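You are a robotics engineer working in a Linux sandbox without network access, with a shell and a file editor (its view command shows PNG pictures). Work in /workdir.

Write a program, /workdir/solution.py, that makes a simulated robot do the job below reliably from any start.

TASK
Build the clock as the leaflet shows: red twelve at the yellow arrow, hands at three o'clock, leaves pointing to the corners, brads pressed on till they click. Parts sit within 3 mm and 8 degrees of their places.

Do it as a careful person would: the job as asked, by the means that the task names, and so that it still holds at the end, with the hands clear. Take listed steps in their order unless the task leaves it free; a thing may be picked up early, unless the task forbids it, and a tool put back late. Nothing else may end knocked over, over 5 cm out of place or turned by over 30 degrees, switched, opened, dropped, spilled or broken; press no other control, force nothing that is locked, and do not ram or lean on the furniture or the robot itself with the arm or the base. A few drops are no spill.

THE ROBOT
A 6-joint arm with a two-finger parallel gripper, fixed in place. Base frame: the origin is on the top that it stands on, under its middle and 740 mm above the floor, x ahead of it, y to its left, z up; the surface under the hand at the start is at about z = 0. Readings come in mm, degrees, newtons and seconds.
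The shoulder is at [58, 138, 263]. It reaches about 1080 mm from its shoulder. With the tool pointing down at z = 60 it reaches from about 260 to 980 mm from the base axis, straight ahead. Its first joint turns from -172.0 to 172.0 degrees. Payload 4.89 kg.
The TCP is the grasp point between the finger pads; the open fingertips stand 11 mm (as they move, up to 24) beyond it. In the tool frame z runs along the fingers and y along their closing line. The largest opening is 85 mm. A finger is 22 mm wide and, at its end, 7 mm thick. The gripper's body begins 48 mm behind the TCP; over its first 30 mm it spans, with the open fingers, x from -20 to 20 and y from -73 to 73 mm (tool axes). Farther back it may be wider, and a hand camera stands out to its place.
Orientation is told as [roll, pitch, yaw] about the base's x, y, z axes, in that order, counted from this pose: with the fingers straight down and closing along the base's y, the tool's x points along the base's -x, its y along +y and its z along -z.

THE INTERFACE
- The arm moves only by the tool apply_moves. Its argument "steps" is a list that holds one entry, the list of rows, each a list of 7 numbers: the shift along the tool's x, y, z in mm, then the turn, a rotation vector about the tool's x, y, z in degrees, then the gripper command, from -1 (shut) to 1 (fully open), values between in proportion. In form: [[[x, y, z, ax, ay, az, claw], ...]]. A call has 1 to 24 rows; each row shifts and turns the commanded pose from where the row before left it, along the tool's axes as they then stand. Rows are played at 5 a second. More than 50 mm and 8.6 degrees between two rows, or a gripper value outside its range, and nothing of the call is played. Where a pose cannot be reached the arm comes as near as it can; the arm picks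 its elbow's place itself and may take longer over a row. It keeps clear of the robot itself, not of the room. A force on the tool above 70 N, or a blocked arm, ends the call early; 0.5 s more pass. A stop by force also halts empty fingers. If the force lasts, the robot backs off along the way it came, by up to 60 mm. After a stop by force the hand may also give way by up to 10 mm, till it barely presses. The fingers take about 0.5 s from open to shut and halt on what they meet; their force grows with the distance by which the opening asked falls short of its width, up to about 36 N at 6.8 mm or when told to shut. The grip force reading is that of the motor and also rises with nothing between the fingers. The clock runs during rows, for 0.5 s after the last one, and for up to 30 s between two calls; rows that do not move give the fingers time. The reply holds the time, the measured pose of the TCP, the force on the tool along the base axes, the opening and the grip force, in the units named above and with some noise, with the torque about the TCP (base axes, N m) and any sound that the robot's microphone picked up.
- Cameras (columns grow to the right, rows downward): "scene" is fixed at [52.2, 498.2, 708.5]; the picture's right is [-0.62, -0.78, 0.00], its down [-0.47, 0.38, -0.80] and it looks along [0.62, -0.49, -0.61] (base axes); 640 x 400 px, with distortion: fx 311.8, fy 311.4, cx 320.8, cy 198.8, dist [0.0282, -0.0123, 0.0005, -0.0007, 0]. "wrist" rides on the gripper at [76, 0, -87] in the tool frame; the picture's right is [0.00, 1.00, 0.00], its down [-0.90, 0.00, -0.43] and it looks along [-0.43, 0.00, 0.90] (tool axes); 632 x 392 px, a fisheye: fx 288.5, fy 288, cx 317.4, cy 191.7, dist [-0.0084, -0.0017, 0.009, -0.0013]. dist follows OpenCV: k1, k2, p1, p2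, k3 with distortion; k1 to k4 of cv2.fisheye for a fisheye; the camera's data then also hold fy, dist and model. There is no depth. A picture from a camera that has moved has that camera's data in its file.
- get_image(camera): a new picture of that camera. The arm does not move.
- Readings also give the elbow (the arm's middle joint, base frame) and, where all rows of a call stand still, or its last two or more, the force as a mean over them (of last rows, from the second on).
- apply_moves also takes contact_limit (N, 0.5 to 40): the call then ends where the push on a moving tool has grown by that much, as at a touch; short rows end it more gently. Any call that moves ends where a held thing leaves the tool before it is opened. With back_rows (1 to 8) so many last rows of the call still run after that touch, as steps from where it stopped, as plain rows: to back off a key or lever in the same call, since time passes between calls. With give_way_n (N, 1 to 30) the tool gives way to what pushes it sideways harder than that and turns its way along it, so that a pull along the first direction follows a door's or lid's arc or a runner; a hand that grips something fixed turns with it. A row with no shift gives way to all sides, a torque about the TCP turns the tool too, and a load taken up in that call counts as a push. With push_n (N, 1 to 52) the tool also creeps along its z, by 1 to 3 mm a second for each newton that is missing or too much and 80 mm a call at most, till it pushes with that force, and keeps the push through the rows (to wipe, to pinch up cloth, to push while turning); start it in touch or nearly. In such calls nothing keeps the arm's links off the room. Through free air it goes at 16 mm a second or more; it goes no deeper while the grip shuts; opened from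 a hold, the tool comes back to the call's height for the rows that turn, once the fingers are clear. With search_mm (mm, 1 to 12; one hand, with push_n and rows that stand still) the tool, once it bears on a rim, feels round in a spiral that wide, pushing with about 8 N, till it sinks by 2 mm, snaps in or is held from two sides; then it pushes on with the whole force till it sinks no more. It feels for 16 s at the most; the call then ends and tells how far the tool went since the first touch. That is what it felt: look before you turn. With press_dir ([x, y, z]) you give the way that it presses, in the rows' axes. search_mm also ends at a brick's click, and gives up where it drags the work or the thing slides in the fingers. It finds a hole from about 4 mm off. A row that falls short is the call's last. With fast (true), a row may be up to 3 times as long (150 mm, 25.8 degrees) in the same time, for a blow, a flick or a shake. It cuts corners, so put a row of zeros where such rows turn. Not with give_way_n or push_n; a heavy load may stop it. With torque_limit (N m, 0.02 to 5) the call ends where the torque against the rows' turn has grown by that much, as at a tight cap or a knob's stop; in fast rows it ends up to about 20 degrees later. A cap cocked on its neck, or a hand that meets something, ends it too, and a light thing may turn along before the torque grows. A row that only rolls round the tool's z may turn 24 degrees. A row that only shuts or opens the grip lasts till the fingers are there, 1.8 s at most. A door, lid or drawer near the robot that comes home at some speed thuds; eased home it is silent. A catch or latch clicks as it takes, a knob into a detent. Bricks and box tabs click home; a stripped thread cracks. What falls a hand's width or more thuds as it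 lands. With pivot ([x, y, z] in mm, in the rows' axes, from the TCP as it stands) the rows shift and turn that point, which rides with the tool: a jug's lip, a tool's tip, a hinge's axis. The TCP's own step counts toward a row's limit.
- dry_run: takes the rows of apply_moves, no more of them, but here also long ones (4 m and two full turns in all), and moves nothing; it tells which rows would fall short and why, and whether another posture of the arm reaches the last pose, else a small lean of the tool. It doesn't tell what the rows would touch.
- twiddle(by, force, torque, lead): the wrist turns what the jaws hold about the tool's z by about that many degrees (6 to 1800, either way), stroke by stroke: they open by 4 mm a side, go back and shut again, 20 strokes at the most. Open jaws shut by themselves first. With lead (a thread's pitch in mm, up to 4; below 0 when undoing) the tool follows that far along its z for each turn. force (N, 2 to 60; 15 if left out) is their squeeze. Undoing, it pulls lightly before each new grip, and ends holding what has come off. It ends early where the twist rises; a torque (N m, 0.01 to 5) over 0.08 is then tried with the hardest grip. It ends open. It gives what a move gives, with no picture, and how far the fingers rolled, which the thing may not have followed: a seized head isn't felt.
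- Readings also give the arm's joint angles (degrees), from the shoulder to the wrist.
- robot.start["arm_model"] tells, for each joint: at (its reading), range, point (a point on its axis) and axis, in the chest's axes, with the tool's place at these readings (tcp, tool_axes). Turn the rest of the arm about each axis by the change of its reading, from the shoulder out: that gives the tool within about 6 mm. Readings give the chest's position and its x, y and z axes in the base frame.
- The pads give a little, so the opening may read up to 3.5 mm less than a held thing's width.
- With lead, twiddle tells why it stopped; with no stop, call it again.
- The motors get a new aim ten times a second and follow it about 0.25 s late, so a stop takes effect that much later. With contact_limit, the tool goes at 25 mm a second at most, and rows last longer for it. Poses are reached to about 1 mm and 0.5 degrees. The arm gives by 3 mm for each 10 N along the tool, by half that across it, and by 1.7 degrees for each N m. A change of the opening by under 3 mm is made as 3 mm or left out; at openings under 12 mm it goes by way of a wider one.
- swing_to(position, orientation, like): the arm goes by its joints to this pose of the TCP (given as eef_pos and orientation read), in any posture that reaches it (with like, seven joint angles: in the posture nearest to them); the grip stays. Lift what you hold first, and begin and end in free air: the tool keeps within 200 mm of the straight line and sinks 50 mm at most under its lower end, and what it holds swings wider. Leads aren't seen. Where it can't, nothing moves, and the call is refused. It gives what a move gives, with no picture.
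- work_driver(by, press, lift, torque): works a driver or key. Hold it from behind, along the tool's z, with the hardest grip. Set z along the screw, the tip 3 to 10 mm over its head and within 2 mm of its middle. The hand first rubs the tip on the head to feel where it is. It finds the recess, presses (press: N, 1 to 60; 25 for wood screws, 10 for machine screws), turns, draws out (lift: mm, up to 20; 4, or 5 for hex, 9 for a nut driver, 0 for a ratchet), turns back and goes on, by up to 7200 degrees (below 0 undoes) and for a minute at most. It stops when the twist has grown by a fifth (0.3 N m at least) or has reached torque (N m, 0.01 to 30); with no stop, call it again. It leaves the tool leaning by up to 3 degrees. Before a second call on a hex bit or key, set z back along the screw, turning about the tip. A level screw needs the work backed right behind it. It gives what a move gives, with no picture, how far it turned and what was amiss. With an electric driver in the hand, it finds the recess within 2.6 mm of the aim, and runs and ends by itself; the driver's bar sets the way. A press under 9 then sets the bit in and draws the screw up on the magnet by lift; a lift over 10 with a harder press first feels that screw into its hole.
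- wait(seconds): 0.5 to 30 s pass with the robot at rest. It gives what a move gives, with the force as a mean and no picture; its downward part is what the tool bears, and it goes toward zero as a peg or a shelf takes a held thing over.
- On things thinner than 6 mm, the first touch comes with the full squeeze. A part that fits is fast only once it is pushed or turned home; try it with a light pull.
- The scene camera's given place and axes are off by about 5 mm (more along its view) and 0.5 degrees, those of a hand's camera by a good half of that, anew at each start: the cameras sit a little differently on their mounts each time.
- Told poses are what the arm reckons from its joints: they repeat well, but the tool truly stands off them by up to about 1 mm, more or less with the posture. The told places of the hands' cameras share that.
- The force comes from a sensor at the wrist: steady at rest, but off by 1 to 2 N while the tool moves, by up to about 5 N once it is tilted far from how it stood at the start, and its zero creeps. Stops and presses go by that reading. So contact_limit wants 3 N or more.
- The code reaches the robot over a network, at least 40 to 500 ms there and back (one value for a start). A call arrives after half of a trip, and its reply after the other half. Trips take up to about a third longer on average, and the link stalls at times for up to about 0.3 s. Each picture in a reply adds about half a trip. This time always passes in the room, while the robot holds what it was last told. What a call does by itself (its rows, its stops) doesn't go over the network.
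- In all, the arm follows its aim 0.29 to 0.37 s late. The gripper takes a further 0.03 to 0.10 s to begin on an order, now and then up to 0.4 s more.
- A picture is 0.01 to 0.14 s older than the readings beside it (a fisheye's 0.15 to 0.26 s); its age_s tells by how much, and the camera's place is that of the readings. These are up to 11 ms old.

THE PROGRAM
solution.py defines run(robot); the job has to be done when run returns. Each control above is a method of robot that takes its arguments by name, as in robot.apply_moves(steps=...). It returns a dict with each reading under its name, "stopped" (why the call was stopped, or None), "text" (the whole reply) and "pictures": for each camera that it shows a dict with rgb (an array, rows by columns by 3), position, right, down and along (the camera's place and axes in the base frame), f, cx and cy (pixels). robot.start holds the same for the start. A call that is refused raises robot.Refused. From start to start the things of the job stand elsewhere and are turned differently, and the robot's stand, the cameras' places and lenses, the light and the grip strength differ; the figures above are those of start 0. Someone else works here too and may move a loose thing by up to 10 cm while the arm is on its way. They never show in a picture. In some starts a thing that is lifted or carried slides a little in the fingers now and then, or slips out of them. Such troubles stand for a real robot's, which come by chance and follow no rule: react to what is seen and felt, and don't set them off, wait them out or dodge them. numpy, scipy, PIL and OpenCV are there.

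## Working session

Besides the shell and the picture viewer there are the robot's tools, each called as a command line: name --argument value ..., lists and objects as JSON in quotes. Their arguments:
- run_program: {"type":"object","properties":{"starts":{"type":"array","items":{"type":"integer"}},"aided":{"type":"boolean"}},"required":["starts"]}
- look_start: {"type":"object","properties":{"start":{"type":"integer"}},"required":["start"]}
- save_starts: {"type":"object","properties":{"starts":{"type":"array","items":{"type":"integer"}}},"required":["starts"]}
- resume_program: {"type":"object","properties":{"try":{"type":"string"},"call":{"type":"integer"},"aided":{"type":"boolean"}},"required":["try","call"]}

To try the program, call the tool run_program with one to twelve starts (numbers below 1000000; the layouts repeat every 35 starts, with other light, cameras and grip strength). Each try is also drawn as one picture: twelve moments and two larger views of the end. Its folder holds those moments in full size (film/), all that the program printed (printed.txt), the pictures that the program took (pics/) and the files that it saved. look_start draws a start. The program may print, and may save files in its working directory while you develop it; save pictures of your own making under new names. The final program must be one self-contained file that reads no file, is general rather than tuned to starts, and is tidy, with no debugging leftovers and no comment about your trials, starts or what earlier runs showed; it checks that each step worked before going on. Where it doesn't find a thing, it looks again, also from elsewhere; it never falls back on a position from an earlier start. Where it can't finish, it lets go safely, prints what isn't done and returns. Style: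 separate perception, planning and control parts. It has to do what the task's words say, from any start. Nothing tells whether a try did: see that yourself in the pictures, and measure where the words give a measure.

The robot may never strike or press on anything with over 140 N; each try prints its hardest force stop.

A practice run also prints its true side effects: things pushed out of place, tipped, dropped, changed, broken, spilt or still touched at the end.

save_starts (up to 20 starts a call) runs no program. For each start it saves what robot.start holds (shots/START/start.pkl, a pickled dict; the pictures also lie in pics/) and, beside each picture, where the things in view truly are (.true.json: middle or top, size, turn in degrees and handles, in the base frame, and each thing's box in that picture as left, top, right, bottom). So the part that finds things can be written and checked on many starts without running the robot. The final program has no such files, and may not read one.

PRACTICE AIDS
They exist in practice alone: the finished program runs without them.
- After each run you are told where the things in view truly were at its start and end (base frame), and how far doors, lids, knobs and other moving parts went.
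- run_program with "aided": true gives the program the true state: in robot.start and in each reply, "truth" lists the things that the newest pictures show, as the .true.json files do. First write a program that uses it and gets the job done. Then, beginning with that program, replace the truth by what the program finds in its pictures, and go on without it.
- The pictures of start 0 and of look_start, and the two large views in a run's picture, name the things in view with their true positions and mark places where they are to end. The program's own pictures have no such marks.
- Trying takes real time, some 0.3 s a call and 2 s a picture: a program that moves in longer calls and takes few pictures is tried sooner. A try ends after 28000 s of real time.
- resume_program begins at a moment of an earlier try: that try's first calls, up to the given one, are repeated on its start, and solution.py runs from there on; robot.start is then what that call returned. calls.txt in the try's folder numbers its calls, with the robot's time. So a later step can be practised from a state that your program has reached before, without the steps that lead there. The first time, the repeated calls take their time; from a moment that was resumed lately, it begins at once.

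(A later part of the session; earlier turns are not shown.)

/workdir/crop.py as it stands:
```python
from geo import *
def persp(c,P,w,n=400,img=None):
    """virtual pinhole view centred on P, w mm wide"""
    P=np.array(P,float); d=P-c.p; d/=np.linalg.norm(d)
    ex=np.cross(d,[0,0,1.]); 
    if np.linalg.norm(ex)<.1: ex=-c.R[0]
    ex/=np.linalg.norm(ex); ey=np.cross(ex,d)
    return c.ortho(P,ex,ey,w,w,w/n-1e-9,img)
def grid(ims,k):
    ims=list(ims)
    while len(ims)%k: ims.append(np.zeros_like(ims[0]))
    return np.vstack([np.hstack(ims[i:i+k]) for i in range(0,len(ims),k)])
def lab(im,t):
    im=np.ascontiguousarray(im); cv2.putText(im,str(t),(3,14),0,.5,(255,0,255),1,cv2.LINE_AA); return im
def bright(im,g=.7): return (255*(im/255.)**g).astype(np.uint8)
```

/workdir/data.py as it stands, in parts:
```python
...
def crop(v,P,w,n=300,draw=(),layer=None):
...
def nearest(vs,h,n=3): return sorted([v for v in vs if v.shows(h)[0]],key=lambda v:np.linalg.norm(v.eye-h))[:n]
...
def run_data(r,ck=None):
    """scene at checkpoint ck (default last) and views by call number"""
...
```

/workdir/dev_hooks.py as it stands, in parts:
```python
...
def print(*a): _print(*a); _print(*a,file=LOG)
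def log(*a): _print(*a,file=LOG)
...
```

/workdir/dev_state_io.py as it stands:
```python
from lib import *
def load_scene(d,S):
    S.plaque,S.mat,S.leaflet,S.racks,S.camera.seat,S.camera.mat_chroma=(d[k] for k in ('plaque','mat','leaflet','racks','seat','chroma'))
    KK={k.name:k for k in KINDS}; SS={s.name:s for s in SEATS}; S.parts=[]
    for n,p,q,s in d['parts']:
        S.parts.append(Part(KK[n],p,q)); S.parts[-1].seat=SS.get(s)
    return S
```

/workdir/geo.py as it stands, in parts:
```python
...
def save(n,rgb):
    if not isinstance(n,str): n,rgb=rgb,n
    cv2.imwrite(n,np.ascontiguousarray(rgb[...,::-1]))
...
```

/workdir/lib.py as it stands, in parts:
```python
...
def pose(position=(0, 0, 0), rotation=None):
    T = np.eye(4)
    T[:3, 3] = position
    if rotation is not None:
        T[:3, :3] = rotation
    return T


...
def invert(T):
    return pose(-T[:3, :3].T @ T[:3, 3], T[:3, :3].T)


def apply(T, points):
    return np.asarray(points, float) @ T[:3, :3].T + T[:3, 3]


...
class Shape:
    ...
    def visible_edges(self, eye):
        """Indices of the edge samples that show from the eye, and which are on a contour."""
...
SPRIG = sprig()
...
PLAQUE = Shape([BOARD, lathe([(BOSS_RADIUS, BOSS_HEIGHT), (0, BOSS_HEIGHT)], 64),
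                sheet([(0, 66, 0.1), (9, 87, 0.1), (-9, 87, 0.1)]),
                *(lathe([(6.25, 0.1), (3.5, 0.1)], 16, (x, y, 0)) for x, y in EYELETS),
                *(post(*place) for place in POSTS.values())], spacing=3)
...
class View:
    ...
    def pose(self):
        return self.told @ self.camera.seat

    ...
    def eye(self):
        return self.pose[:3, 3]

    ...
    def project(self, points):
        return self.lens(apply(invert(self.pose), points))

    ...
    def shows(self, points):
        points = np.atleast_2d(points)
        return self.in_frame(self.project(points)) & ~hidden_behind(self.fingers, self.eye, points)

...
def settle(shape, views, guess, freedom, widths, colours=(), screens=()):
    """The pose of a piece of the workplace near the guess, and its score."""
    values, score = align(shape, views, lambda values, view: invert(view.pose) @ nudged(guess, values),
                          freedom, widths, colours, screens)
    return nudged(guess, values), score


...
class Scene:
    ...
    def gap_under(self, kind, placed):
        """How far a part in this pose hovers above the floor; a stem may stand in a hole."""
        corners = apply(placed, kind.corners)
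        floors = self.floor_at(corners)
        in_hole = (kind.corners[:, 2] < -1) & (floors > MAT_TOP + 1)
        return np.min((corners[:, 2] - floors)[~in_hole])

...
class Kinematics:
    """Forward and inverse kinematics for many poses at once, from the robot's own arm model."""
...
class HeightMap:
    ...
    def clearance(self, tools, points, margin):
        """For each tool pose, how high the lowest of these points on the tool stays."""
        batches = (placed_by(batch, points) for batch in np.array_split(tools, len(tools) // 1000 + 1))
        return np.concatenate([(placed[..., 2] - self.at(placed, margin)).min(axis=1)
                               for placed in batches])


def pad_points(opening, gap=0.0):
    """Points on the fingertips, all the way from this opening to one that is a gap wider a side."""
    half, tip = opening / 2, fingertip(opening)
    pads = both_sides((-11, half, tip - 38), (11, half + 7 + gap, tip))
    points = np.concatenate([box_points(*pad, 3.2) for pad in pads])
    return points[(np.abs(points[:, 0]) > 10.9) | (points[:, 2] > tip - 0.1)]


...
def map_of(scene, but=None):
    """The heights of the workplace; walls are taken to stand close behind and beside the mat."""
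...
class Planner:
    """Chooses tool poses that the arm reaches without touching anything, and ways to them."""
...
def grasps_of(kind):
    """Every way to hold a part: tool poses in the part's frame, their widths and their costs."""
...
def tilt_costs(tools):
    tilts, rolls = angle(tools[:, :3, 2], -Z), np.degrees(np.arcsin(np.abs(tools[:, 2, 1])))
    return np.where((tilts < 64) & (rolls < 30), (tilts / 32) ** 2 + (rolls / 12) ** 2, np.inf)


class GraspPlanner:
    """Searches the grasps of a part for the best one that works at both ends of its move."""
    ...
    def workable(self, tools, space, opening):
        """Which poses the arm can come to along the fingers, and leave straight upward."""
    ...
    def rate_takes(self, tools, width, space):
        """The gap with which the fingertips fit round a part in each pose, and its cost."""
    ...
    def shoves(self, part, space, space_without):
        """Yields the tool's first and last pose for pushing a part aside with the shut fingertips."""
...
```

View /workdir/v/a.png

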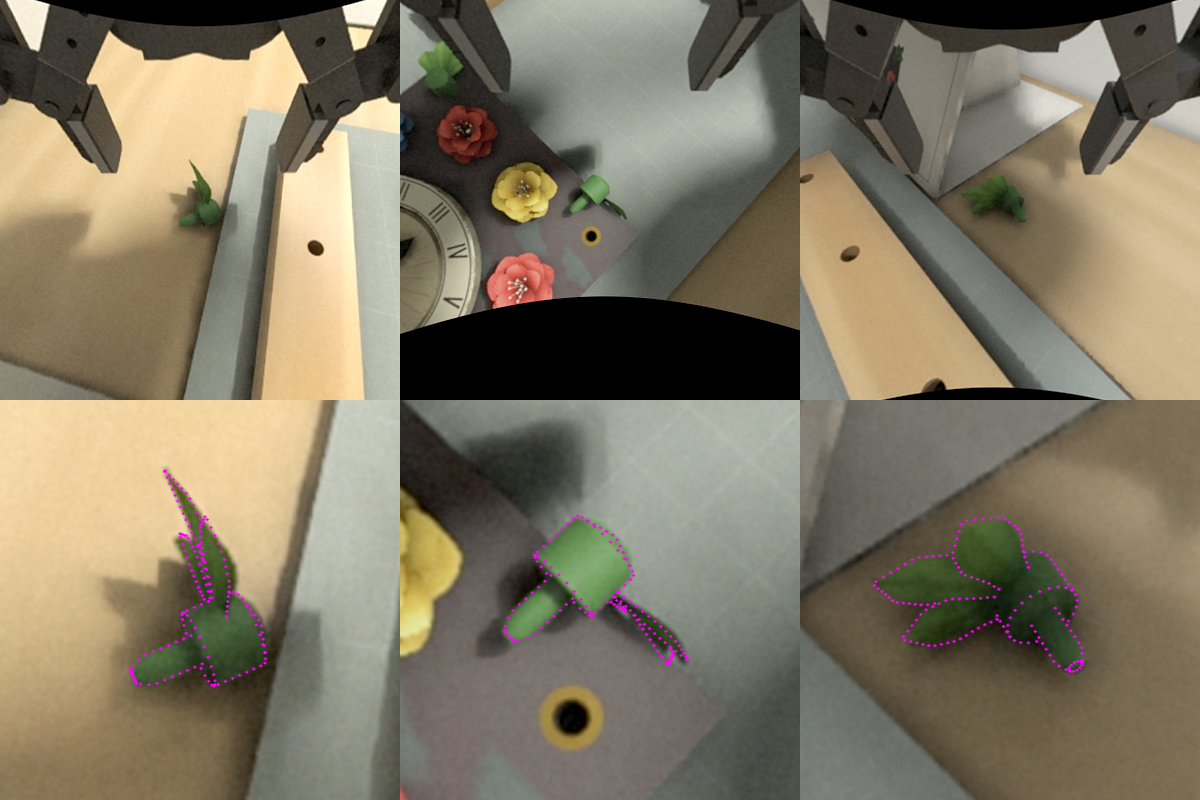

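```bash
cd /workdir && cat > t_b.py <<'E'
import lib; lib.note=lambda *a:None
from data import *
import time,sys
def planner(V): return Planner(Kinematics(V.C[max(V.C)]['start']))
for r in ('031_start7','031_start8','031_start9'):
    S,V=run_data(r); P=planner(V); G=GraspPlanner(P)
    part=[p for p in S.parts if p.kind is SPRIG and p.seat is None][0]; space=map_of(S,part)
    grasps,widths,costs=grasps_of(SPRIG); print(r,len(grasps),'gap',S.gap_under(SPRIG,part.pose))
    tools=part.pose@grasps; tc=tilt_costs(tools)
    for w in sorted(set(widths)):
        m=(widths==w)&np.isfinite(tc)
        if not m.any(): print('  w',round(w,1),'none by tilt', np.degrees(np.arcsin(np.abs(tools[widths==w][:,2,1]))).min()); continue
        gaps,c=G.rate_takes(tools[m].astype(float),w,space); ok=np.isfinite(c)
        wk=G.workable(tools[m][ok].astype(float),space,w+8) if ok.any() else np.zeros(0)
        print('  w',round(w,1),m.sum(),'fit',ok.sum(),'workable',wk.sum(),'roll',np.degrees(np.arcsin(np.abs(tools[m][:,2,1]))).min().round(), space.clearance(tools[m].astype(float),pad_points(w,2.5),0).max().round(1))
    t=time.time(); print('  shoves',len(list(G.shoves(part,map_of(S),space))),time.time()-t)
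E
OMP_NUM_THREADS=1 python3 t_b.py; sed -n '/== #.* lower leaves/,$p' runs/031_start8/log.txt | cut -c1-200 | head -24
```

```text
031_start7 18928 gap -0.9717118646036846
  w 16.0 none by tilt 0.5558988897345144
  w 40.1 896 fit 0 workable 0.0 roll 11.0 -2.6
  w 42.8 1260 fit 0 workable 0.0 roll 3.0 0.2
  w 44.4 1670 fit 0 workable 0.0 roll 17.0 -5.4
  shoves 0 0.5126819610595703
031_start8 18928 gap -3.135250276362978
  w 16.0 16 fit 0 workable 0.0 roll 26.0 -9.9
  w 40.1 330 fit 0 workable 0.0 roll 7.0 -8.0
  w 42.8 756 fit 0 workable 0.0 roll 21.0 -12.8
  w 44.4 none by tilt 34.57546762909972
  shoves 0 0.1011207103729248
031_start9 18928 gap -0.24757795304388175
  w 16.0 none by tilt 0.5536800180344651
  w 40.1 896 fit 0 workable 0.0 roll 11.0 -2.0
  w 42.8 1260 fit 2 workable 0 roll 3.0 1.6
  w 44.4 1670 fit 2 workable 0 roll 17.0 0.4
  shoves 0 0.44829797744750977
== #476 lower leaves t=780 cpu=118
    481 take leaf sprig [ 267.68 -271.06   16.21] 89.34 w 42.78 5.5 tilt 53.38 35.94 tip [ 2.98 11.31 -0.22] short 7.63
    485 measure 1.07 [ 0.23 -0.05 -0.19] 0.55
    485 measured [ 0.32  0.09 -0.23] [0.52 0.1  0.14] T:[-0.5  2.  -1.2] yaw+2.1 tilt 90/89
    489 grip 29.2 8.0 [ 0.18 -0.26 -0.27]
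    493 plaque 0.6 [ 0.43 -0.04 -0.68]
    495 plaque 0.44 [-0.44 -1.95  1.11]
    495 before T:[ 3.5 -0.4 -0.2] yaw+15.8 tilt 1/0
    495 in hand 0.51 0.51 [ 0.1   1.95 -1.27] 13.93 [-0.08  1.86 -1.22] [ 0.07 -0.16 13.39]
    495 stem 0.86 [-0.08  0.01 -0.18]
    495 after  T:[ 0.4 -0.4  0.2] yaw+1.9 tilt 1/0
    498 above [-0.41  0.64]
    499 height 12.75 6.24 [0.1 0.3 0.5]
    502 plaque 0.52 [ 1.03  2.45 -0.79]
    502 on seat 0.32 [-0.05  0.02 -1.06] [-0.03 -0.06 52.43]
    507 plaque 0.65 [-0.78 -0.79  0.13]
    507 on seat 0.17 [0.17 0.06 3.06] [-0.03 -0.06 48.85]
    507 seated T:[ 4.2 -6.3 -5.2] yaw-6.7 tilt 90/0 T:[  9.5 -16.6  -2.2] yaw+42.1 tilt 90/0
lower leaves: the part is not in its seat
lower leaves: there is no way to grip the part
lower leaves: there is no way to grip the part
lower leaves: there is no way to grip the part
lower leaves: there is no way to grip the part
lower leaves: there is no way to grip the part
```

```bash
cd /workdir && cat > miss.py <<'E'
import sys,re
# print the context of every lowering that did not engage at once
for r in sys.argv[1:]:
    L=open(f'runs/{r}/log.txt').read().split('\n'); name=''; last={}; out=[]; good=0
    for i,l in enumerate(L):
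        w=l.split()
        if l.startswith('=='): name=' '.join(w[2:-2])
        if len(w)>2 and w[1] in('plaque','after','stem','above'): last[w[1]]=re.sub(r'\s+',' ',' '.join(w[2:])).replace('[ ','[')
        if len(w)>2 and w[1]=='above':
            hs=[]; j=i+1
            while ' height ' in L[j] or L[j].strip().startswith('#'):
                if ' height ' in L[j]: hs.append(L[j].split()[2]); low=float(L[j].split()[3])
                j+=1
            if float(hs[-1])>max(low+2,7) or len(hs)>1: print(r[4:],w[0],name[:12],'h',*hs,'| plq',last['plaque'],'|',last['after'],'|',last.get('stem',''),'| ab',last['above'])
            else: good+=1
            last.pop('stem',0)
    print(r,'clean',good)
E
python3 miss.py 031_start{0,4,7,8,9} | cut -c1-200
```

```text
start0 197 hour hand h 20.65 19.95 10.85 | plq 0.76 [-0.02 0.14 0.25] | T:[1.8 -0.2 -1.5] yaw+0.9 tilt 11/12 |  | ab [-0.55 -0.05]
start0 391 upper red fl h 9.3 8.0 1.3 | plq 0.64 [0.16 0.16 0.39] | T:[0.2 0.3 0. ] yaw+0.0 tilt 0/0 | 0.93 [-0.51 0.21 -0.07] | ab [0.06 0.17]
start0 428 yellow flowe h 12.64 | plq 0.65 [0.22 0.16 0.27] | T:[0.9 -0.3 -0.7] yaw+0.0 tilt 2/0 | 0.92 [-0.12 0.2 -0.16] | ab [-0.08 -0.24]
start0 434 yellow flowe h 10.83 8.03 7.43 2.03 | plq 0.65 [-0.09 0.05 -0.06] | T:[0.9 -0.4 -0.7] yaw+0.0 tilt 3/0 | 0.92 [-0.5 0. -0.63] | ab [0.04 -0.26]
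start0 515 upper leaves h 14.99 | plq 0.55 [0.52 0.62 0.19] | T:[0. -0.2 3.7] yaw+1.5 tilt 2/0 | 0.89 [0.16 -0.28 0.78] | ab [-0.34 0.14]
start0 520 upper leaves h 14.89 | plq 0.54 [-0.13 -0.31 -0.11] | T:[-0.2 -1.3 4.4] yaw+4.4 tilt 1/0 | 0.87 [0.21 0.23 0.78] | ab [-0.06 0.1 ]
start0 526 upper leaves h 14.83 | plq 0.54 [0.21 0.4 -0.09] | T:[-0. -0.9 3.3] yaw+8.9 tilt 1/0 | 0.82 [0.17 0.24 0.58] | ab [-0.42 -0.27]
start0 531 upper leaves h 14.95 | plq 0.5 [-0.82 -0.27 -0.13] | T:[-0.4 -1.3 3.6] yaw+11.2 tilt 3/0 | 0.8 [0.2 0.24 0.78] | ab [-0.28 -0.37]
start0 616 lower leaves h 14.95 | plq 0.69 [-0.09 0.36 -0.14] | T:[0.7 0.9 1.6] yaw+0.6 tilt 0/0 |  | ab [-0.5 0.4]
start0 621 lower leaves h 11.9 | plq 0.69 [0.07 -0.14 0.31] | T:[3.1 0.6 -0.4] yaw+0.1 tilt 1/0 |  | ab [-0.69 -0.38]
start0 628 lower leaves h 11.35 10.05 9.35 8.35 | plq 0.69 [0.02 -0.32 0.05] | T:[2. 0.4 0.5] yaw-0.3 tilt 7/0 |  | ab [-0.68 0.78]
031_start0 clean 17
031_start4 clean 9
start7 91 bobbin for t h 29.76 | plq 0.81 [0.02 0.02 -0.07] | T:[-0.6 -0.9 -0.6] yaw+0.0 tilt 0/0 |  | ab [-0.06 0.01]
start7 96 bobbin for t h 11.03 | plq 0.82 [-0.24 0.03 0.13] | T:[-1.1 -0.7 -0.1] yaw+0.0 tilt 0/0 |  | ab [-0.12 0.29]
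start7 131 teal gear h 10.34 9.44 8.54 | plq 0.85 [0.17 0.16 -0.07] | T:[-0.2 -0.8 0.6] yaw+0.0 tilt 0/0 |  | ab [0.38 -0.42]
start7 149 gold gear h 18.07 | plq 0.78 [-0.18 0.13 0.02] | T:[-0.9 -0.9 0.5] yaw+0.0 tilt 0/0 |  | ab [-0.18 0.36]
start7 193 orange gear h 17.47 | plq 0.83 [-0.15 -0.19 0. ] | T:[-0.3 -0.6 0.7] yaw+0.0 tilt 0/0 |  | ab [0. -0.39]
start7 222 hour hand h 24.48 | plq 0.76 [0.1 -0.16 -0.4 ] | T:[-0.8 0.5 0.2] yaw+0.5 tilt 1/1 |  | ab [0.1 -0.34]
start7 229 hour hand h 15.04 13.34 1.94 | plq 0.77 [0.24 0.24 0.24] | T:[-1. 0.2 -0. ] yaw-0.2 tilt 1/0 |  | ab [-0.06 0.17]
start7 404 blue flower h 13.19 | plq 0.68 [0.16 -0.46 -0.14] | T:[-0.8 0.7 0. ] yaw+0.0 tilt 1/0 | 0.96 [0.01 -1. 0. ] | ab [0.06 -0.47]
start7 409 blue flower h 14.23 | plq 0.68 [-0.12 0.36 -0.07] | T:[-1.3 0.7 1.7] yaw+0.0 tilt 1/0 | 0.97 [-0.26 0.6 -0.03] | ab [-0.49 0.03]
start7 432 upper red fl h 15.24 | plq 0.83 [-0.35 0.54 0.29] | T:[-1.3 -0.7 0.5] yaw+0.0 tilt 0/0 | 0.93 [0.26 -0.6 0.04] | ab [0.05 -0.77]
start7 453 yellow flowe h 14.22 | plq 0.56 [0.01 -0.36 0.3 ] | T:[-1.5 0.3 0.9] yaw+0.0 tilt 1/0 | 0.91 [-0.26 0.2 -0.03] | ab [0.03 0.21]
start7 460 yellow flowe h 13.32 | plq 0.57 [-0.07 0.04 -0.15] | T:[-0.6 0.6 0.2] yaw+0.0 tilt 1/0 | 0.92 [-0.26 -0. -0.03] | ab [0.62 0.42]
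start7 484 lower red fl h 18.45 | plq 0.56 [0.12 -0.33 -0.3 ] | T:[-1.8 -0.5 0.9] yaw+0.0 tilt 0/0 | 0.96 [0.52 -0.2 0.07] | ab [0.25 0.24]
031_start7 clean 18
start8 83 bobbin for t h 28.9 | plq 0.8 [0.16 -0.02 -0.02] | T:[-0.9 -0.2 -0.2] yaw+0.0 tilt 0/0 |  | ab [-0.16 -0.16]
start8 88 bobbin for t h 13.33 | plq 0.77 [-0.16 -0.08 -0.03] | T:[-1. 0.3 0.2] yaw+0.0 tilt 0/0 |  | ab [0.08 0.11]
start8 436 upper leaves h 12.58 | plq 0.54 [-1.08 -0.15 0.01] | T:[2.1 -1.2 1.2] yaw+1.9 tilt 0/0 | 0.86 [2.35 -0.05 0.33] | ab [-0.19 0.48]
start8 441 upper leaves h 13.96 | plq 0.5 [0.04 0.21 -0.01] | T:[1.4 -1.9 2.7] yaw+0.3 tilt 3/0 | 0.86 [3.14 -0.16 0.45] | ab [0.05 0.04]
start8 447 upper leaves h 16.44 | plq 0.52 [-0.14 -0.03 -0.01] | T:[1.9 -1.7 2. ] yaw+0.5 tilt 5/0 | 0.87 [3.66 -0.23 0.53] | ab [0.05 0.21]
start8 452 upper leaves h 10.93 3.03 | plq 0.52 [0.11 0.19 0.09] | T:[3.9 -0.7 -0.9] yaw+1.1 tilt 5/0 | 0.89 [2.81 -0.87 0.41] | ab [-0.39 0.19]
start8 498 lower leaves h 12.75 | plq 0.44 [-0.44 -1.95 1.11] | T:[0.4 -0.4 0.2] yaw+1.9 tilt 1/0 | 0.86 [-0.08 0.01 -0.18] | ab [-0.41 0.64]
031_start8 clean 17
start9 430 yellow flowe h 10.53 2.53 | plq 0.54 [-0.48 -0.14 0.49] | T:[0.5 1.3 -0.3] yaw+0.0 tilt 0/0 | 0.96 [0.01 -1.2 -0. ] | ab [-0.07 -0.55]
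031_start9 clean 19
```

```bash
cd /workdir && sed -n '/== #.* upper leaves/,$p' runs/031_start0/log.txt | grep -v "plaque\|above" | cut -c1-170 | head -90
```

```text
== #480 upper leaves t=994 cpu=140
    485 take leaf sprig [ 409.28 -308.      8.5 ] 89.41 w 42.78 5.5 tilt 35.59 53.84 tip [ 4.92 10.28  5.28] short 4.66
    488 measure 1.11 [-0.13  0.23  0.31] 0.65
    488 measured [-0.34  0.24  0.37] [-0.63 -0.15 -0.09] T:[ 1.   1.  -2.2] yaw+2.9 tilt 90/89
   #492  [420.4, -325.9, 27.7] F [0.8, -0.3, 0.9] op 29.1 0.1 {'stopped in row 4': 'the held thing left the tool; the commanded pose is now the measured one'}
    492 grip 29.1 0.1 [-0.86  0.12 -0.35]
upper leaves: the jaws did not close on the part as planned
    499 take leaf sprig [ 418.99 -298.2     8.36] 65.67 w 44.44 5.5 tilt 18.78 47.84 tip [ 4.37 11.5   4.44] short 4.79
    504 measure 1.25 [-0.03  0.09  0.02] 0.35
    504 measured [-0.   -0.01 -0.01] [-0.21  0.15  0.25] T:[-0.3  0.6 -2.1] yaw+3.4 tilt 67/66
    506 grip 33.5 12.5 [ 0.5  -0.2  -0.88]
    512 before T:[ 0.2 -1.4  2.2] yaw+3.0 tilt 2/0
    512 in hand 0.44 0.47 [-1.07 -0.84  0.16] 1.53 [-1.77 -1.13  0.11] [ 0.14  5.55 -3.33]
    512 stem 0.89 [ 0.16 -0.28  0.78]
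    512 after  T:[ 0.  -0.2  3.7] yaw+1.5 tilt 2/0
    516 height 14.99 6.13 [ 0.  -0.3  0.5]
    519 before T:[-1.5 -0.6  3.5] yaw+2.5 tilt 1/0
    519 in hand 0.4 0.44 [-0.44  0.29  0.81] -1.9 [-1.23  0.24  0.75] [-0.08  4.87 -4.32]
    519 stem 0.87 [0.21 0.23 0.78]
    519 after  T:[-0.2 -1.3  4.4] yaw+4.4 tilt 1/0
    521 height 14.89 6.32 [ 0.1  0.2 -0.5]
    524 before T:[-1.4 -1.1  2.3] yaw+5.4 tilt 1/0
    524 in hand 0.43 0.43 [-0.79 -0.57  1.05] -3.52 [-0.45 -0.66  0.91] [ 0.01 -0.23 -5.71]
    524 stem 0.82 [0.17 0.24 0.58]
    524 after  T:[-0.  -0.9  3.3] yaw+8.9 tilt 1/0
    527 height 14.83 6.66 [-0.2  0.3 -0.5]
    530 before T:[-2.2 -1.1  2.3] yaw+9.9 tilt 3/0
    530 in hand 0.42 0.42 [-0.3  -0.02  1.44] -1.3 [-0.28 -0.06  1.42] [-0.01  0.85 -2.08]
    530 stem 0.8 [0.2  0.24 0.78]
    530 after  T:[-0.4 -1.3  3.6] yaw+11.2 tilt 3/0
    532 height 14.95 7.43 [ 0.3  0.5 -0.4]
    535 before T:[ 0.5 -0.5 -0.8] yaw+32.2 tilt 5/0
    535 in hand 0.41 0.4 [0.58 2.38 1.66] 22.67 [-0.9   2.15  1.4 ] [ 0.3   2.5  19.93]
    535 stem 0.77 [0.56 0.2  2.75]
    535 after  T:[-1.4 -1.   3.7] yaw+9.5 tilt 5/0
    539 height 8.41 7.98 [-0.1  0.7  0.5]
    542 on seat 0.96 [-0.02  0.11  0.24] [-0.14 -0.1  58.76]
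    549 on seat 1.35 [ 0.98 -0.26  0.61] [-0.14 -0.1  60.27]
    549 seated T:[-0.  -0.1 -1.4] yaw+0.3 tilt 0/0 T:[13.5  6.2 -0.8] yaw+60.5 tilt 0/0
    549 take leaf sprig [453.15 -40.43  29.37] 0.0 w 16.0 5.5 tilt 0.0 0.16 tip [-0.   -7.5   2.02] short 0.0
    552 measure 1.43 [-0.05  0.06 -0.2 ] 0.01
    552 measured [ 0.08 -0.   -0.71] [-0.  -0.   0.1] T:[-0.1 -0.1 -0.7] yaw+0.4 tilt 0/0
    554 grip 13.3 7.4 [ 0.4  -0.46  0.42]
    555 turned sprig 60.17 0.0 [0.1, -0.1, -0.2]
    558 on seat 1.35 [-0.81  0.43  1.93] [-0.07 -0.15  0.26]
    558 seated T:[-1.5  0.1 -2.6] yaw+0.0 tilt 0/0 T:[-2.2  0.5 -0.6] yaw+0.3 tilt 0/0
== #559 lower leaves t=1164 cpu=155
    565 take leaf sprig [248.33  90.12  13.92] 170.91 w 16.0 4.0 tilt 32.94 48.0 tip [0.   4.63 5.67] short 0.0
    568 measure 1.28 [-0.08  0.06 -0.08] 0.18
    568 measured [-0.05  0.11 -0.12] [0.1  0.14 0.07] T:[ 0.8 -0.6  0.4] yaw-0.3 tilt 172/171
    570 grip 13.3 9.5 [-0.02 -0.18 -0.34]
    573 set down [580.34 319.06  44.39] 89.8
    588 take leaf sprig [553.15 295.05  16.69] 66.16 w 44.44 5.5 tilt 13.6 53.96 tip [ 8.91 10.37 10.84] short 0.0
    592 measure 1.23 [ 0.05 -0.04  0.09] 0.81
    592 measured [-0.23 -0.05  0.21] [-0.48 -0.5   0.42] T:[ 0.6  0.8 -2.4] yaw+2.8 tilt 66/66
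    596 grip 29.9 0.0 [-0.69 -0.38  0.46]
lower leaves: the jaws did not close on the part as planned
    603 take leaf sprig [556.45 297.2   16.23] 68.04 w 44.44 4.0 tilt 16.07 53.96 tip [ 8.91 10.37 10.84] short 0.0
    606 measure 1.22 [0.09 0.08 0.03] 0.55
    606 measured [0.17 0.26 0.08] [-0.49  0.21 -0.16] T:[ 0.3  0.6 -2.3] yaw-1.0 tilt 67/68
    609 grip 33.5 12.0 [-0.31  0.16 -0.56]
    615 before T:[1.  1.3 2. ] yaw+3.2 tilt 0/0
    615 in hand 0.44 0.45 [-1.05  0.25  0.  ] 2.62 [-0.96  0.2   1.48] [0.07 2.86 2.52]
    615 after  T:[0.7 0.9 1.6] yaw+0.6 tilt 0/0
    617 height 14.95 1.6 [-0.9  0.4 -0.4]
    620 before T:[ 3.   0.8 -0.6] yaw+3.7 tilt 1/0
    620 in hand 0.41 0.44 [-0.59 -0.14 -0.  ] 3.62 [-0.18 -0.1   2.5 ] [0.04 1.59 3.09]
    620 after  T:[ 3.1  0.6 -0.4] yaw+0.1 tilt 1/0
    622 height 11.9 1.6 [-1.2  0.3 -0.6]
    625 before T:[-0.8 -0.4 -3.5] yaw+17.0 tilt 7/0
    625 in hand 0.42 0.41 [ 1.23 -2.83 -0.  ] 17.25 [ 0.78 -2.76 -0.42] [ 0.01  0.26 17.41]
    625 after  T:[2.  0.4 0.5] yaw-0.3 tilt 7/0
    629 height 11.35 1.6 [-0.5  0.2 -0.8]
    630 height 10.05 1.6 [-0.9 -0.3 -0.4]
    631 height 9.35 1.6 [-0.3  0.  -0.4]
    632 height 8.35 1.6 [-0.5  0.4  0.2]
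    635 before T:[ 4.1  0.8 -0. ] yaw+1.7 tilt 10/0
    635 in hand 0.39 0.43 [-1.39 -0.79 -0.  ] 2.74 [-1.42 -1.06  3.33] [0.13 5.3  2.95]
    635 after  T:[ 3.5  1.2 -0.7] yaw-1.0 tilt 10/0
    639 height 1.63 1.6 [-0.4  0.  -0.1]
    642 on seat 1.36 [ 0.68 -0.68  1.1 ] [ 0.11 -0.12 36.84]
    648 on seat 1.36 [ 0.98 -0.89  0.85] [ 0.11 -0.12 36.8 ]
    648 seated T:[-0.3  1.1 -0.9] yaw-0.4 tilt 0/0 T:[ 3.7 -8.1  0. ] yaw+36.4 tilt 0/0
    648 take leaf sprig [348.29  64.56  28.86] 0.0 w 16.0 5.5 tilt 0.0 0.16 tip [-0.   -7.5   2.02] short 0.0
    652 measure 1.46 [-0.01 -0.05 -0.09] 0.18
    652 measured [ 0.05  0.1  -0.55] [ 0.   -0.    0.01] T:[-0.4  1.  -0.3] yaw-0.4 tilt 0/0
    654 grip 13.3 8.0 [-0.2  -0.19 -0.33]
    655 turned sprig 36.79 0.0 [0.7, -0.5, 0.3]
    658 on seat 1.45 [-0.1  -0.72  1.87] [ 0.14 -0.08  0.73]
    658 seated T:[ 1.5  1.  -1.8] yaw-0.3 tilt 0/0 T:[1.4 0.1 0.1] yaw+0.4 tilt 0/0
```

```bash
cd /workdir && for s in 7 8 9; do sed -n '/== #.* upper leaves/,/== #.* lower leaves/p' runs/031_start$s/log.txt | grep -v "plaque\|above" | cut -c1-170 | head -32; done
```

```text
== #494 upper leaves t=880 cpu=128
    501 take leaf sprig [ 184.47 -184.82   25.83] 0.0 w 42.78 5.5 tilt 18.0 17.96 tip [-1.97 11.85  5.04] short 0.0
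    504 measure 1.37 [-0.   -0.04 -0.25] 0.04
    504 measured [ 0.67 -0.44  0.17] [ 0.17 -0.    0.54] T:[-2.2  2.   0. ] yaw+0.8 tilt 0/0
   #507  [184.1, -197.1, 51.6] F [1.4, 0.8, 1.8] op 30.0 9.0 {'stopped in row 4': 'the held thing left the tool; the commanded pose is now the measured one'}
    507 grip 30.0 9.0 [-0.32  0.24  0.32]
upper leaves: the jaws did not close on the part as planned
    515 take leaf sprig [ 183.58 -187.46   25.55] 0.0 w 40.12 5.5 tilt 18.0 17.93 tip [ 0.17 13.69  5.26] short 0.0
    518 measure 1.43 [-0.02  0.08 -0.04] 0.18
    518 measured [-0.13  0.28  0.45] [ 0.2 -0.  -0.6] T:[-0.5  1.   0. ] yaw-0.4 tilt 0/0
    520 grip 29.2 8.5 [0.46 0.06 0.05]
    525 before T:[1.7 0.3 0.8] yaw-1.1 tilt 0/0
    525 in hand 0.56 0.57 [-0.84 -1.14 -0.  ] -1.33 [-0.72 -1.   -0.99] [-0.    1.39 -0.91]
    525 after  T:[0.7 1.2 0.5] yaw+0.2 tilt 0/0
    529 height 2.19 1.6 [-0.9 -0.6  1.4]
    532 on seat 1.44 [-0.    0.41  1.1 ] [ 0.12  0.02 -2.13]
    532 seated T:[-1.1  0.6 -0.2] yaw+0.0 tilt 0/0 T:[-1.7  1.   0.9] yaw-2.1 tilt 0/0
== #533 lower leaves t=964 cpu=140
== #415 upper leaves t=684 cpu=110
    420 take leaf sprig [ 218.68 -149.44   26.6 ] 0.0 w 44.44 5.5 tilt 18.0 18.01 tip [-0.76 12.4   5.17] short 0.0
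    424 measure 1.39 [-0.02 -0.08  0.13] 0.32
    424 measured [-0.96  0.18 -0.6 ] [ 0.66 -0.    2.03] T:[1.1 0.9 0. ] yaw+2.2 tilt 0/0
    428 grip 33.7 13.0 [-0.47  0.99 -0.2 ]
    433 before T:[-0.3 -0.9  1.6] yaw-0.5 tilt 0/0
    433 in hand 0.48 0.48 [-0.52  0.51  0.  ] -2.43 [-0.31  0.57 -0.28] [-0.02  1.12 -2.93]
    433 stem 0.86 [ 2.35 -0.05  0.33]
    433 after  T:[ 2.1 -1.2  1.2] yaw+1.9 tilt 0/0
    437 height 12.58 1.6 [ 0.5 -0.1 -0.7]
    440 before T:[ 2.2 -2.3  2. ] yaw+1.0 tilt 3/0
    440 in hand 0.43 0.44 [-3.9  -0.26  0.  ] 0.67 [ 0.24 -0.51 -3.07] [-0.01 -1.99 -0.18]
    440 stem 0.86 [ 3.14 -0.16  0.45]
    440 after  T:[ 1.4 -1.9  2.7] yaw+0.3 tilt 3/0
    442 height 13.96 1.6 [ 0.   0.3 -0.2]
    445 before T:[ 1.1 -1.7  1.7] yaw+0.3 tilt 5/0
    445 in hand 0.43 0.45 [-2.99  0.26  0.  ] -0.18 [ 0.35  0.08 -2.33] [ 0.   -2.9  -0.81]
    445 stem 0.87 [ 3.66 -0.23  0.53]
    445 after  T:[ 1.9 -1.7  2. ] yaw+0.5 tilt 5/0
    448 height 16.44 1.62 [0.2 0.1 0.8]
    451 before T:[ 1.9 -1.5 -0.7] yaw+0.5 tilt 5/0
    451 in hand 0.43 0.44 [-0.97  0.06 -0.  ] -0.65 [ 0.59 -0.13 -0.74] [ 0.05 -3.44 -0.27]
    451 stem 0.89 [ 2.81 -0.87  0.41]
    451 after  T:[ 3.9 -0.7 -0.9] yaw+1.1 tilt 5/0
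    453 height 10.93 1.6 [-0.3  0.   0.5]
    454 height 3.03 1.6 [-0.4  1.   1.2]
    457 on seat 1.3 [ 0.02  0.37 -0.26] [-0.06 -0.01 -5.52]
    457 seated T:[ 0.   1.5 -0.4] yaw+2.3 tilt 0/0 T:[-1.3  1.9 -0.7] yaw-3.2 tilt 0/0
    457 take leaf sprig [453.75 -41.56  28.39] 0.0 w 16.0 5.5 tilt 0.0 0.06 tip [-0.   -7.5   3.02] short 0.0
    460 measure 1.39 [0.32 0.18 0.29] 0.91
    460 measured [-0.13  0.21  0.12] [-0.   -0.   -1.59] T:[-0.4  1.3 -0.5] yaw+0.7 tilt 0/0
    462 grip 12.9 9.7 [ 0.3  -0.11  0.27]
== #479 upper leaves t=950 cpu=122
    485 take leaf sprig [ 255.49 -113.99   26.5 ] 0.0 w 44.44 5.5 tilt 18.0 18.0 tip [-0.76 12.4   5.17] short 0.0
    488 measure 1.44 [ 0.05  0.   -0.04] 0.3
    488 measured [-0.36  0.16 -0.5 ] [ 0.49 -0.    1.52] T:[-1.2  0.5  0. ] yaw+2.0 tilt 0/0
    491 grip 31.6 4.9 [-0.34  0.38 -0.66]
    496 before T:[-5.9  0.1  4.1] yaw-8.6 tilt 4/0
    496 in hand 0.41 0.37 [ 3.5   2.24 -0.  ] -7.95 [-0.81  1.47  3.08] [-0.22  3.9  -8.25]
    496 stem 0.97 [-0.13 -2.07  0.01]
    496 after  T:[-0.9  0.6  2.5] yaw-0.7 tilt 4/0
    499 height 4.88 1.6 [0.5 0.1 0.1]
    502 on seat 1.29 [-0.    0.19  0.35] [ 0.04  0.01 -1.49]
    502 seated T:[-1.6  0.2 -1.1] yaw+1.5 tilt 0/0 T:[-1.9  0.4 -0.8] yaw+0.0 tilt 0/0
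== #503 lower leaves t=1004 cpu=130
```

```bash
cd /workdir && cat > t_a.py <<'E'
import lib; lib.note=lambda *a:None
from data import *
S,V=run_data('031_start9'); ims=[]
vs=[V[n] for n in V.numbers[-22:]]
for T,pts in ((S.racks[0],(35,105)),(S.racks[1],(-35,35))):
    for x in pts:
        P=apply(T,(x,0,0)); v=nearest(vs,P,1)
        if v: ims.append(crop(v[0],P,30,300,[(np.array([[x+r*np.cos(a),r*np.sin(a),0] for r in (3.5,6) for a in np.arange(0,6.28,.4)]),T)]))
S,V=run_data('031_start8',476)
for n in (493,495):
    v=V[n]; im=v.rgb.copy(); im=cv2.resize(bright(im),None,fx=1,fy=1); pl=S.plaque
    idx,_=PLAQUE.visible_edges(apply(invert(pl),v.eye)); Q=apply(pl,PLAQUE.points[idx]); Q=Q[v.shows(Q)]
    for q in v.project(Q): cv2.circle(im,(int(q[0]*8),int(q[1]*8)),5,(255,0,255),-1,cv2.LINE_AA,3)
    ims.append(im)
top=np.hstack(ims[:-2]); bot=np.hstack(ims[-2:]); top=np.pad(top,((0,0),(0,bot.shape[1]-top.shape[1]),(0,0)))
save('v/a.png',np.vstack([top,bot]))
E
OMP_NUM_THREADS=1 python3 t_a.py
```

```text
(no output)
```

View /workdir/v/a.png

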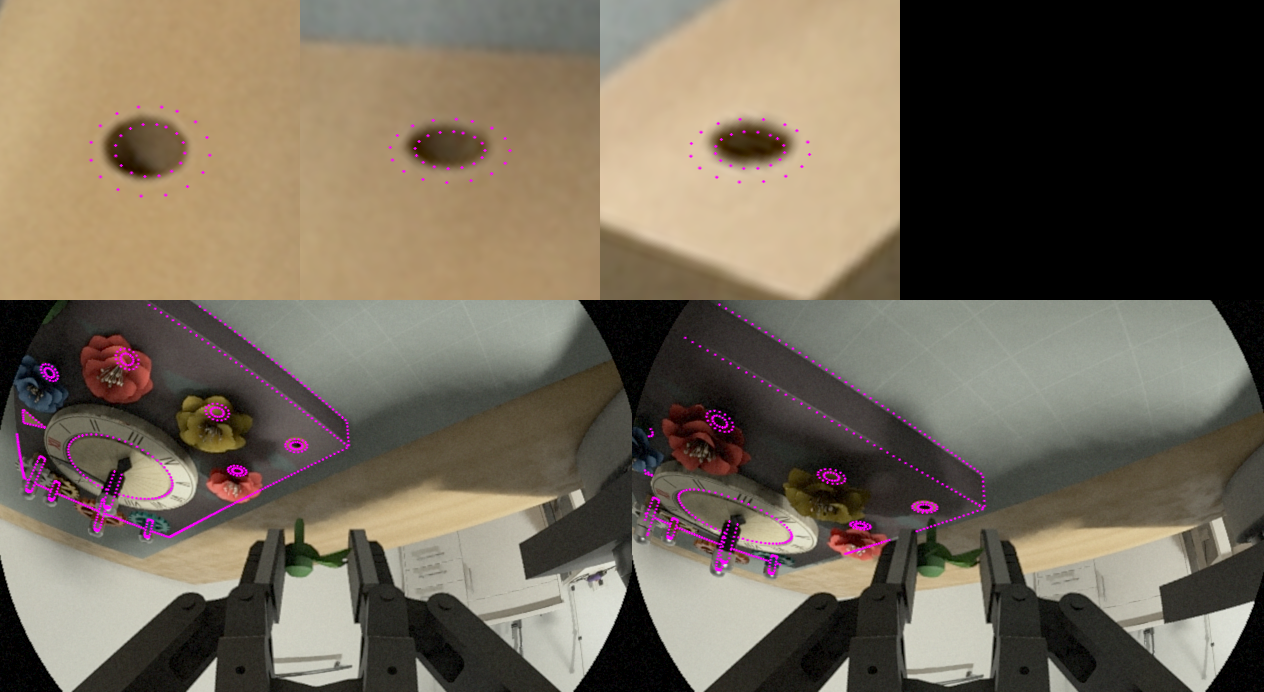

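```bash
cd /workdir && cat > t_a.py <<'E'
import lib; lib.note=lambda *a:None
from data import *
for r,ck,ns in (('031_start8',476,(493,495,502)),('031_start8',415,(431,433,440)),('031_start0',480,(510,512,519,524,530,535)),('030_start0',501,(516,518,539)),('031_start7',None,(451,453,482,484))):
    S,V=run_data(r,ck)
    if ck is None: S,V=run_data(r,max(c for c in V.C if c<ns[0]))
    for n in ns:
        n=max(k for k in V.numbers if k<=n); v=V[n]; sc=[p.solid for p in S.parts if p.seat is not None]; out=[]
        for W in ((4,2.5,1.5,1,.5,.3),(1,.5,.3,.3)):
            T,s=settle(PLAQUE,[v],S.plaque,[3,3,.3,0,0,1],W,(),sc)
            out+=[round(s,2),apply(T,[108,-74.6,0])-apply(S.plaque,[108,-74.6,0])]
        print(r,n,int(v.eye[2]-28),*out)
E
OMP_NUM_THREADS=1 python3 t_a.py
```

```text
031_start8 493 100 0.6 [ 0.39  0.2  -0.68] 0.6 [ 0.38  0.21 -0.69]
031_start8 495 62 0.45 [ 0.02 -2.72  0.75] 0.46 [ 0.1  -2.18  0.6 ]
031_start8 502 80 0.47 [ 1.06  0.32 -0.46] 0.47 [ 1.11  0.46 -0.47]
031_start8 431 141 0.69 [-0.39  0.95  0.13] 0.69 [-0.37  0.96  0.14]
031_start8 433 104 0.54 [-1.24 -0.44  0.12] 0.54 [-1.21 -0.39  0.12]
031_start8 440 103 0.5 [-1.12 -0.08  0.1 ] 0.51 [-1.14 -0.12  0.11]
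031_start0 510 81 0.66 [-0.34  0.32 -0.56] 0.66 [-0.32  0.35 -0.56]
031_start0 512 45 0.54 [ 0.26  1.07 -0.32] 0.55 [ 0.44  1.17 -0.28]
031_start0 519 45 0.55 [ 0.17  0.93 -0.44] 0.56 [ 0.53  1.14 -0.36]
031_start0 524 44 0.53 [ 0.17  1.2  -0.52] 0.54 [ 0.3   1.25 -0.49]
031_start0 530 42 0.5 [-0.22  0.28 -0.65] 0.53 [ 0.36  0.83 -0.61]
031_start0 535 42 0.49 [-0.92 -0.14 -0.68] 0.5 [-1.35 -0.48 -0.73]
030_start0 516 195 0.67 [-0.44 -0.24 -1.09] 0.67 [-0.44 -0.24 -1.09]
030_start0 518 156 0.63 [-0.6  -0.2  -1.32] 0.63 [-0.6  -0.2  -1.32]
030_start0 539 149 0.38 [ 2.04 -1.8   0.01] 0.39 [ 0.08  0.34 -0.27]
031_start7 450 148 0.65 [-0.21  0.35 -0.04] 0.65 [-0.22  0.35 -0.04]
031_start7 452 110 0.54 [-0.24  0.02  0.25] 0.54 [-0.23  0.03  0.25]
031_start7 481 149 0.67 [-0.22  0.34 -0.24] 0.67 [-0.22  0.34 -0.24]
031_start7 483 107 0.55 [-0.07 -0.19 -0.48] 0.55 [-0.07 -0.19 -0.48]
```

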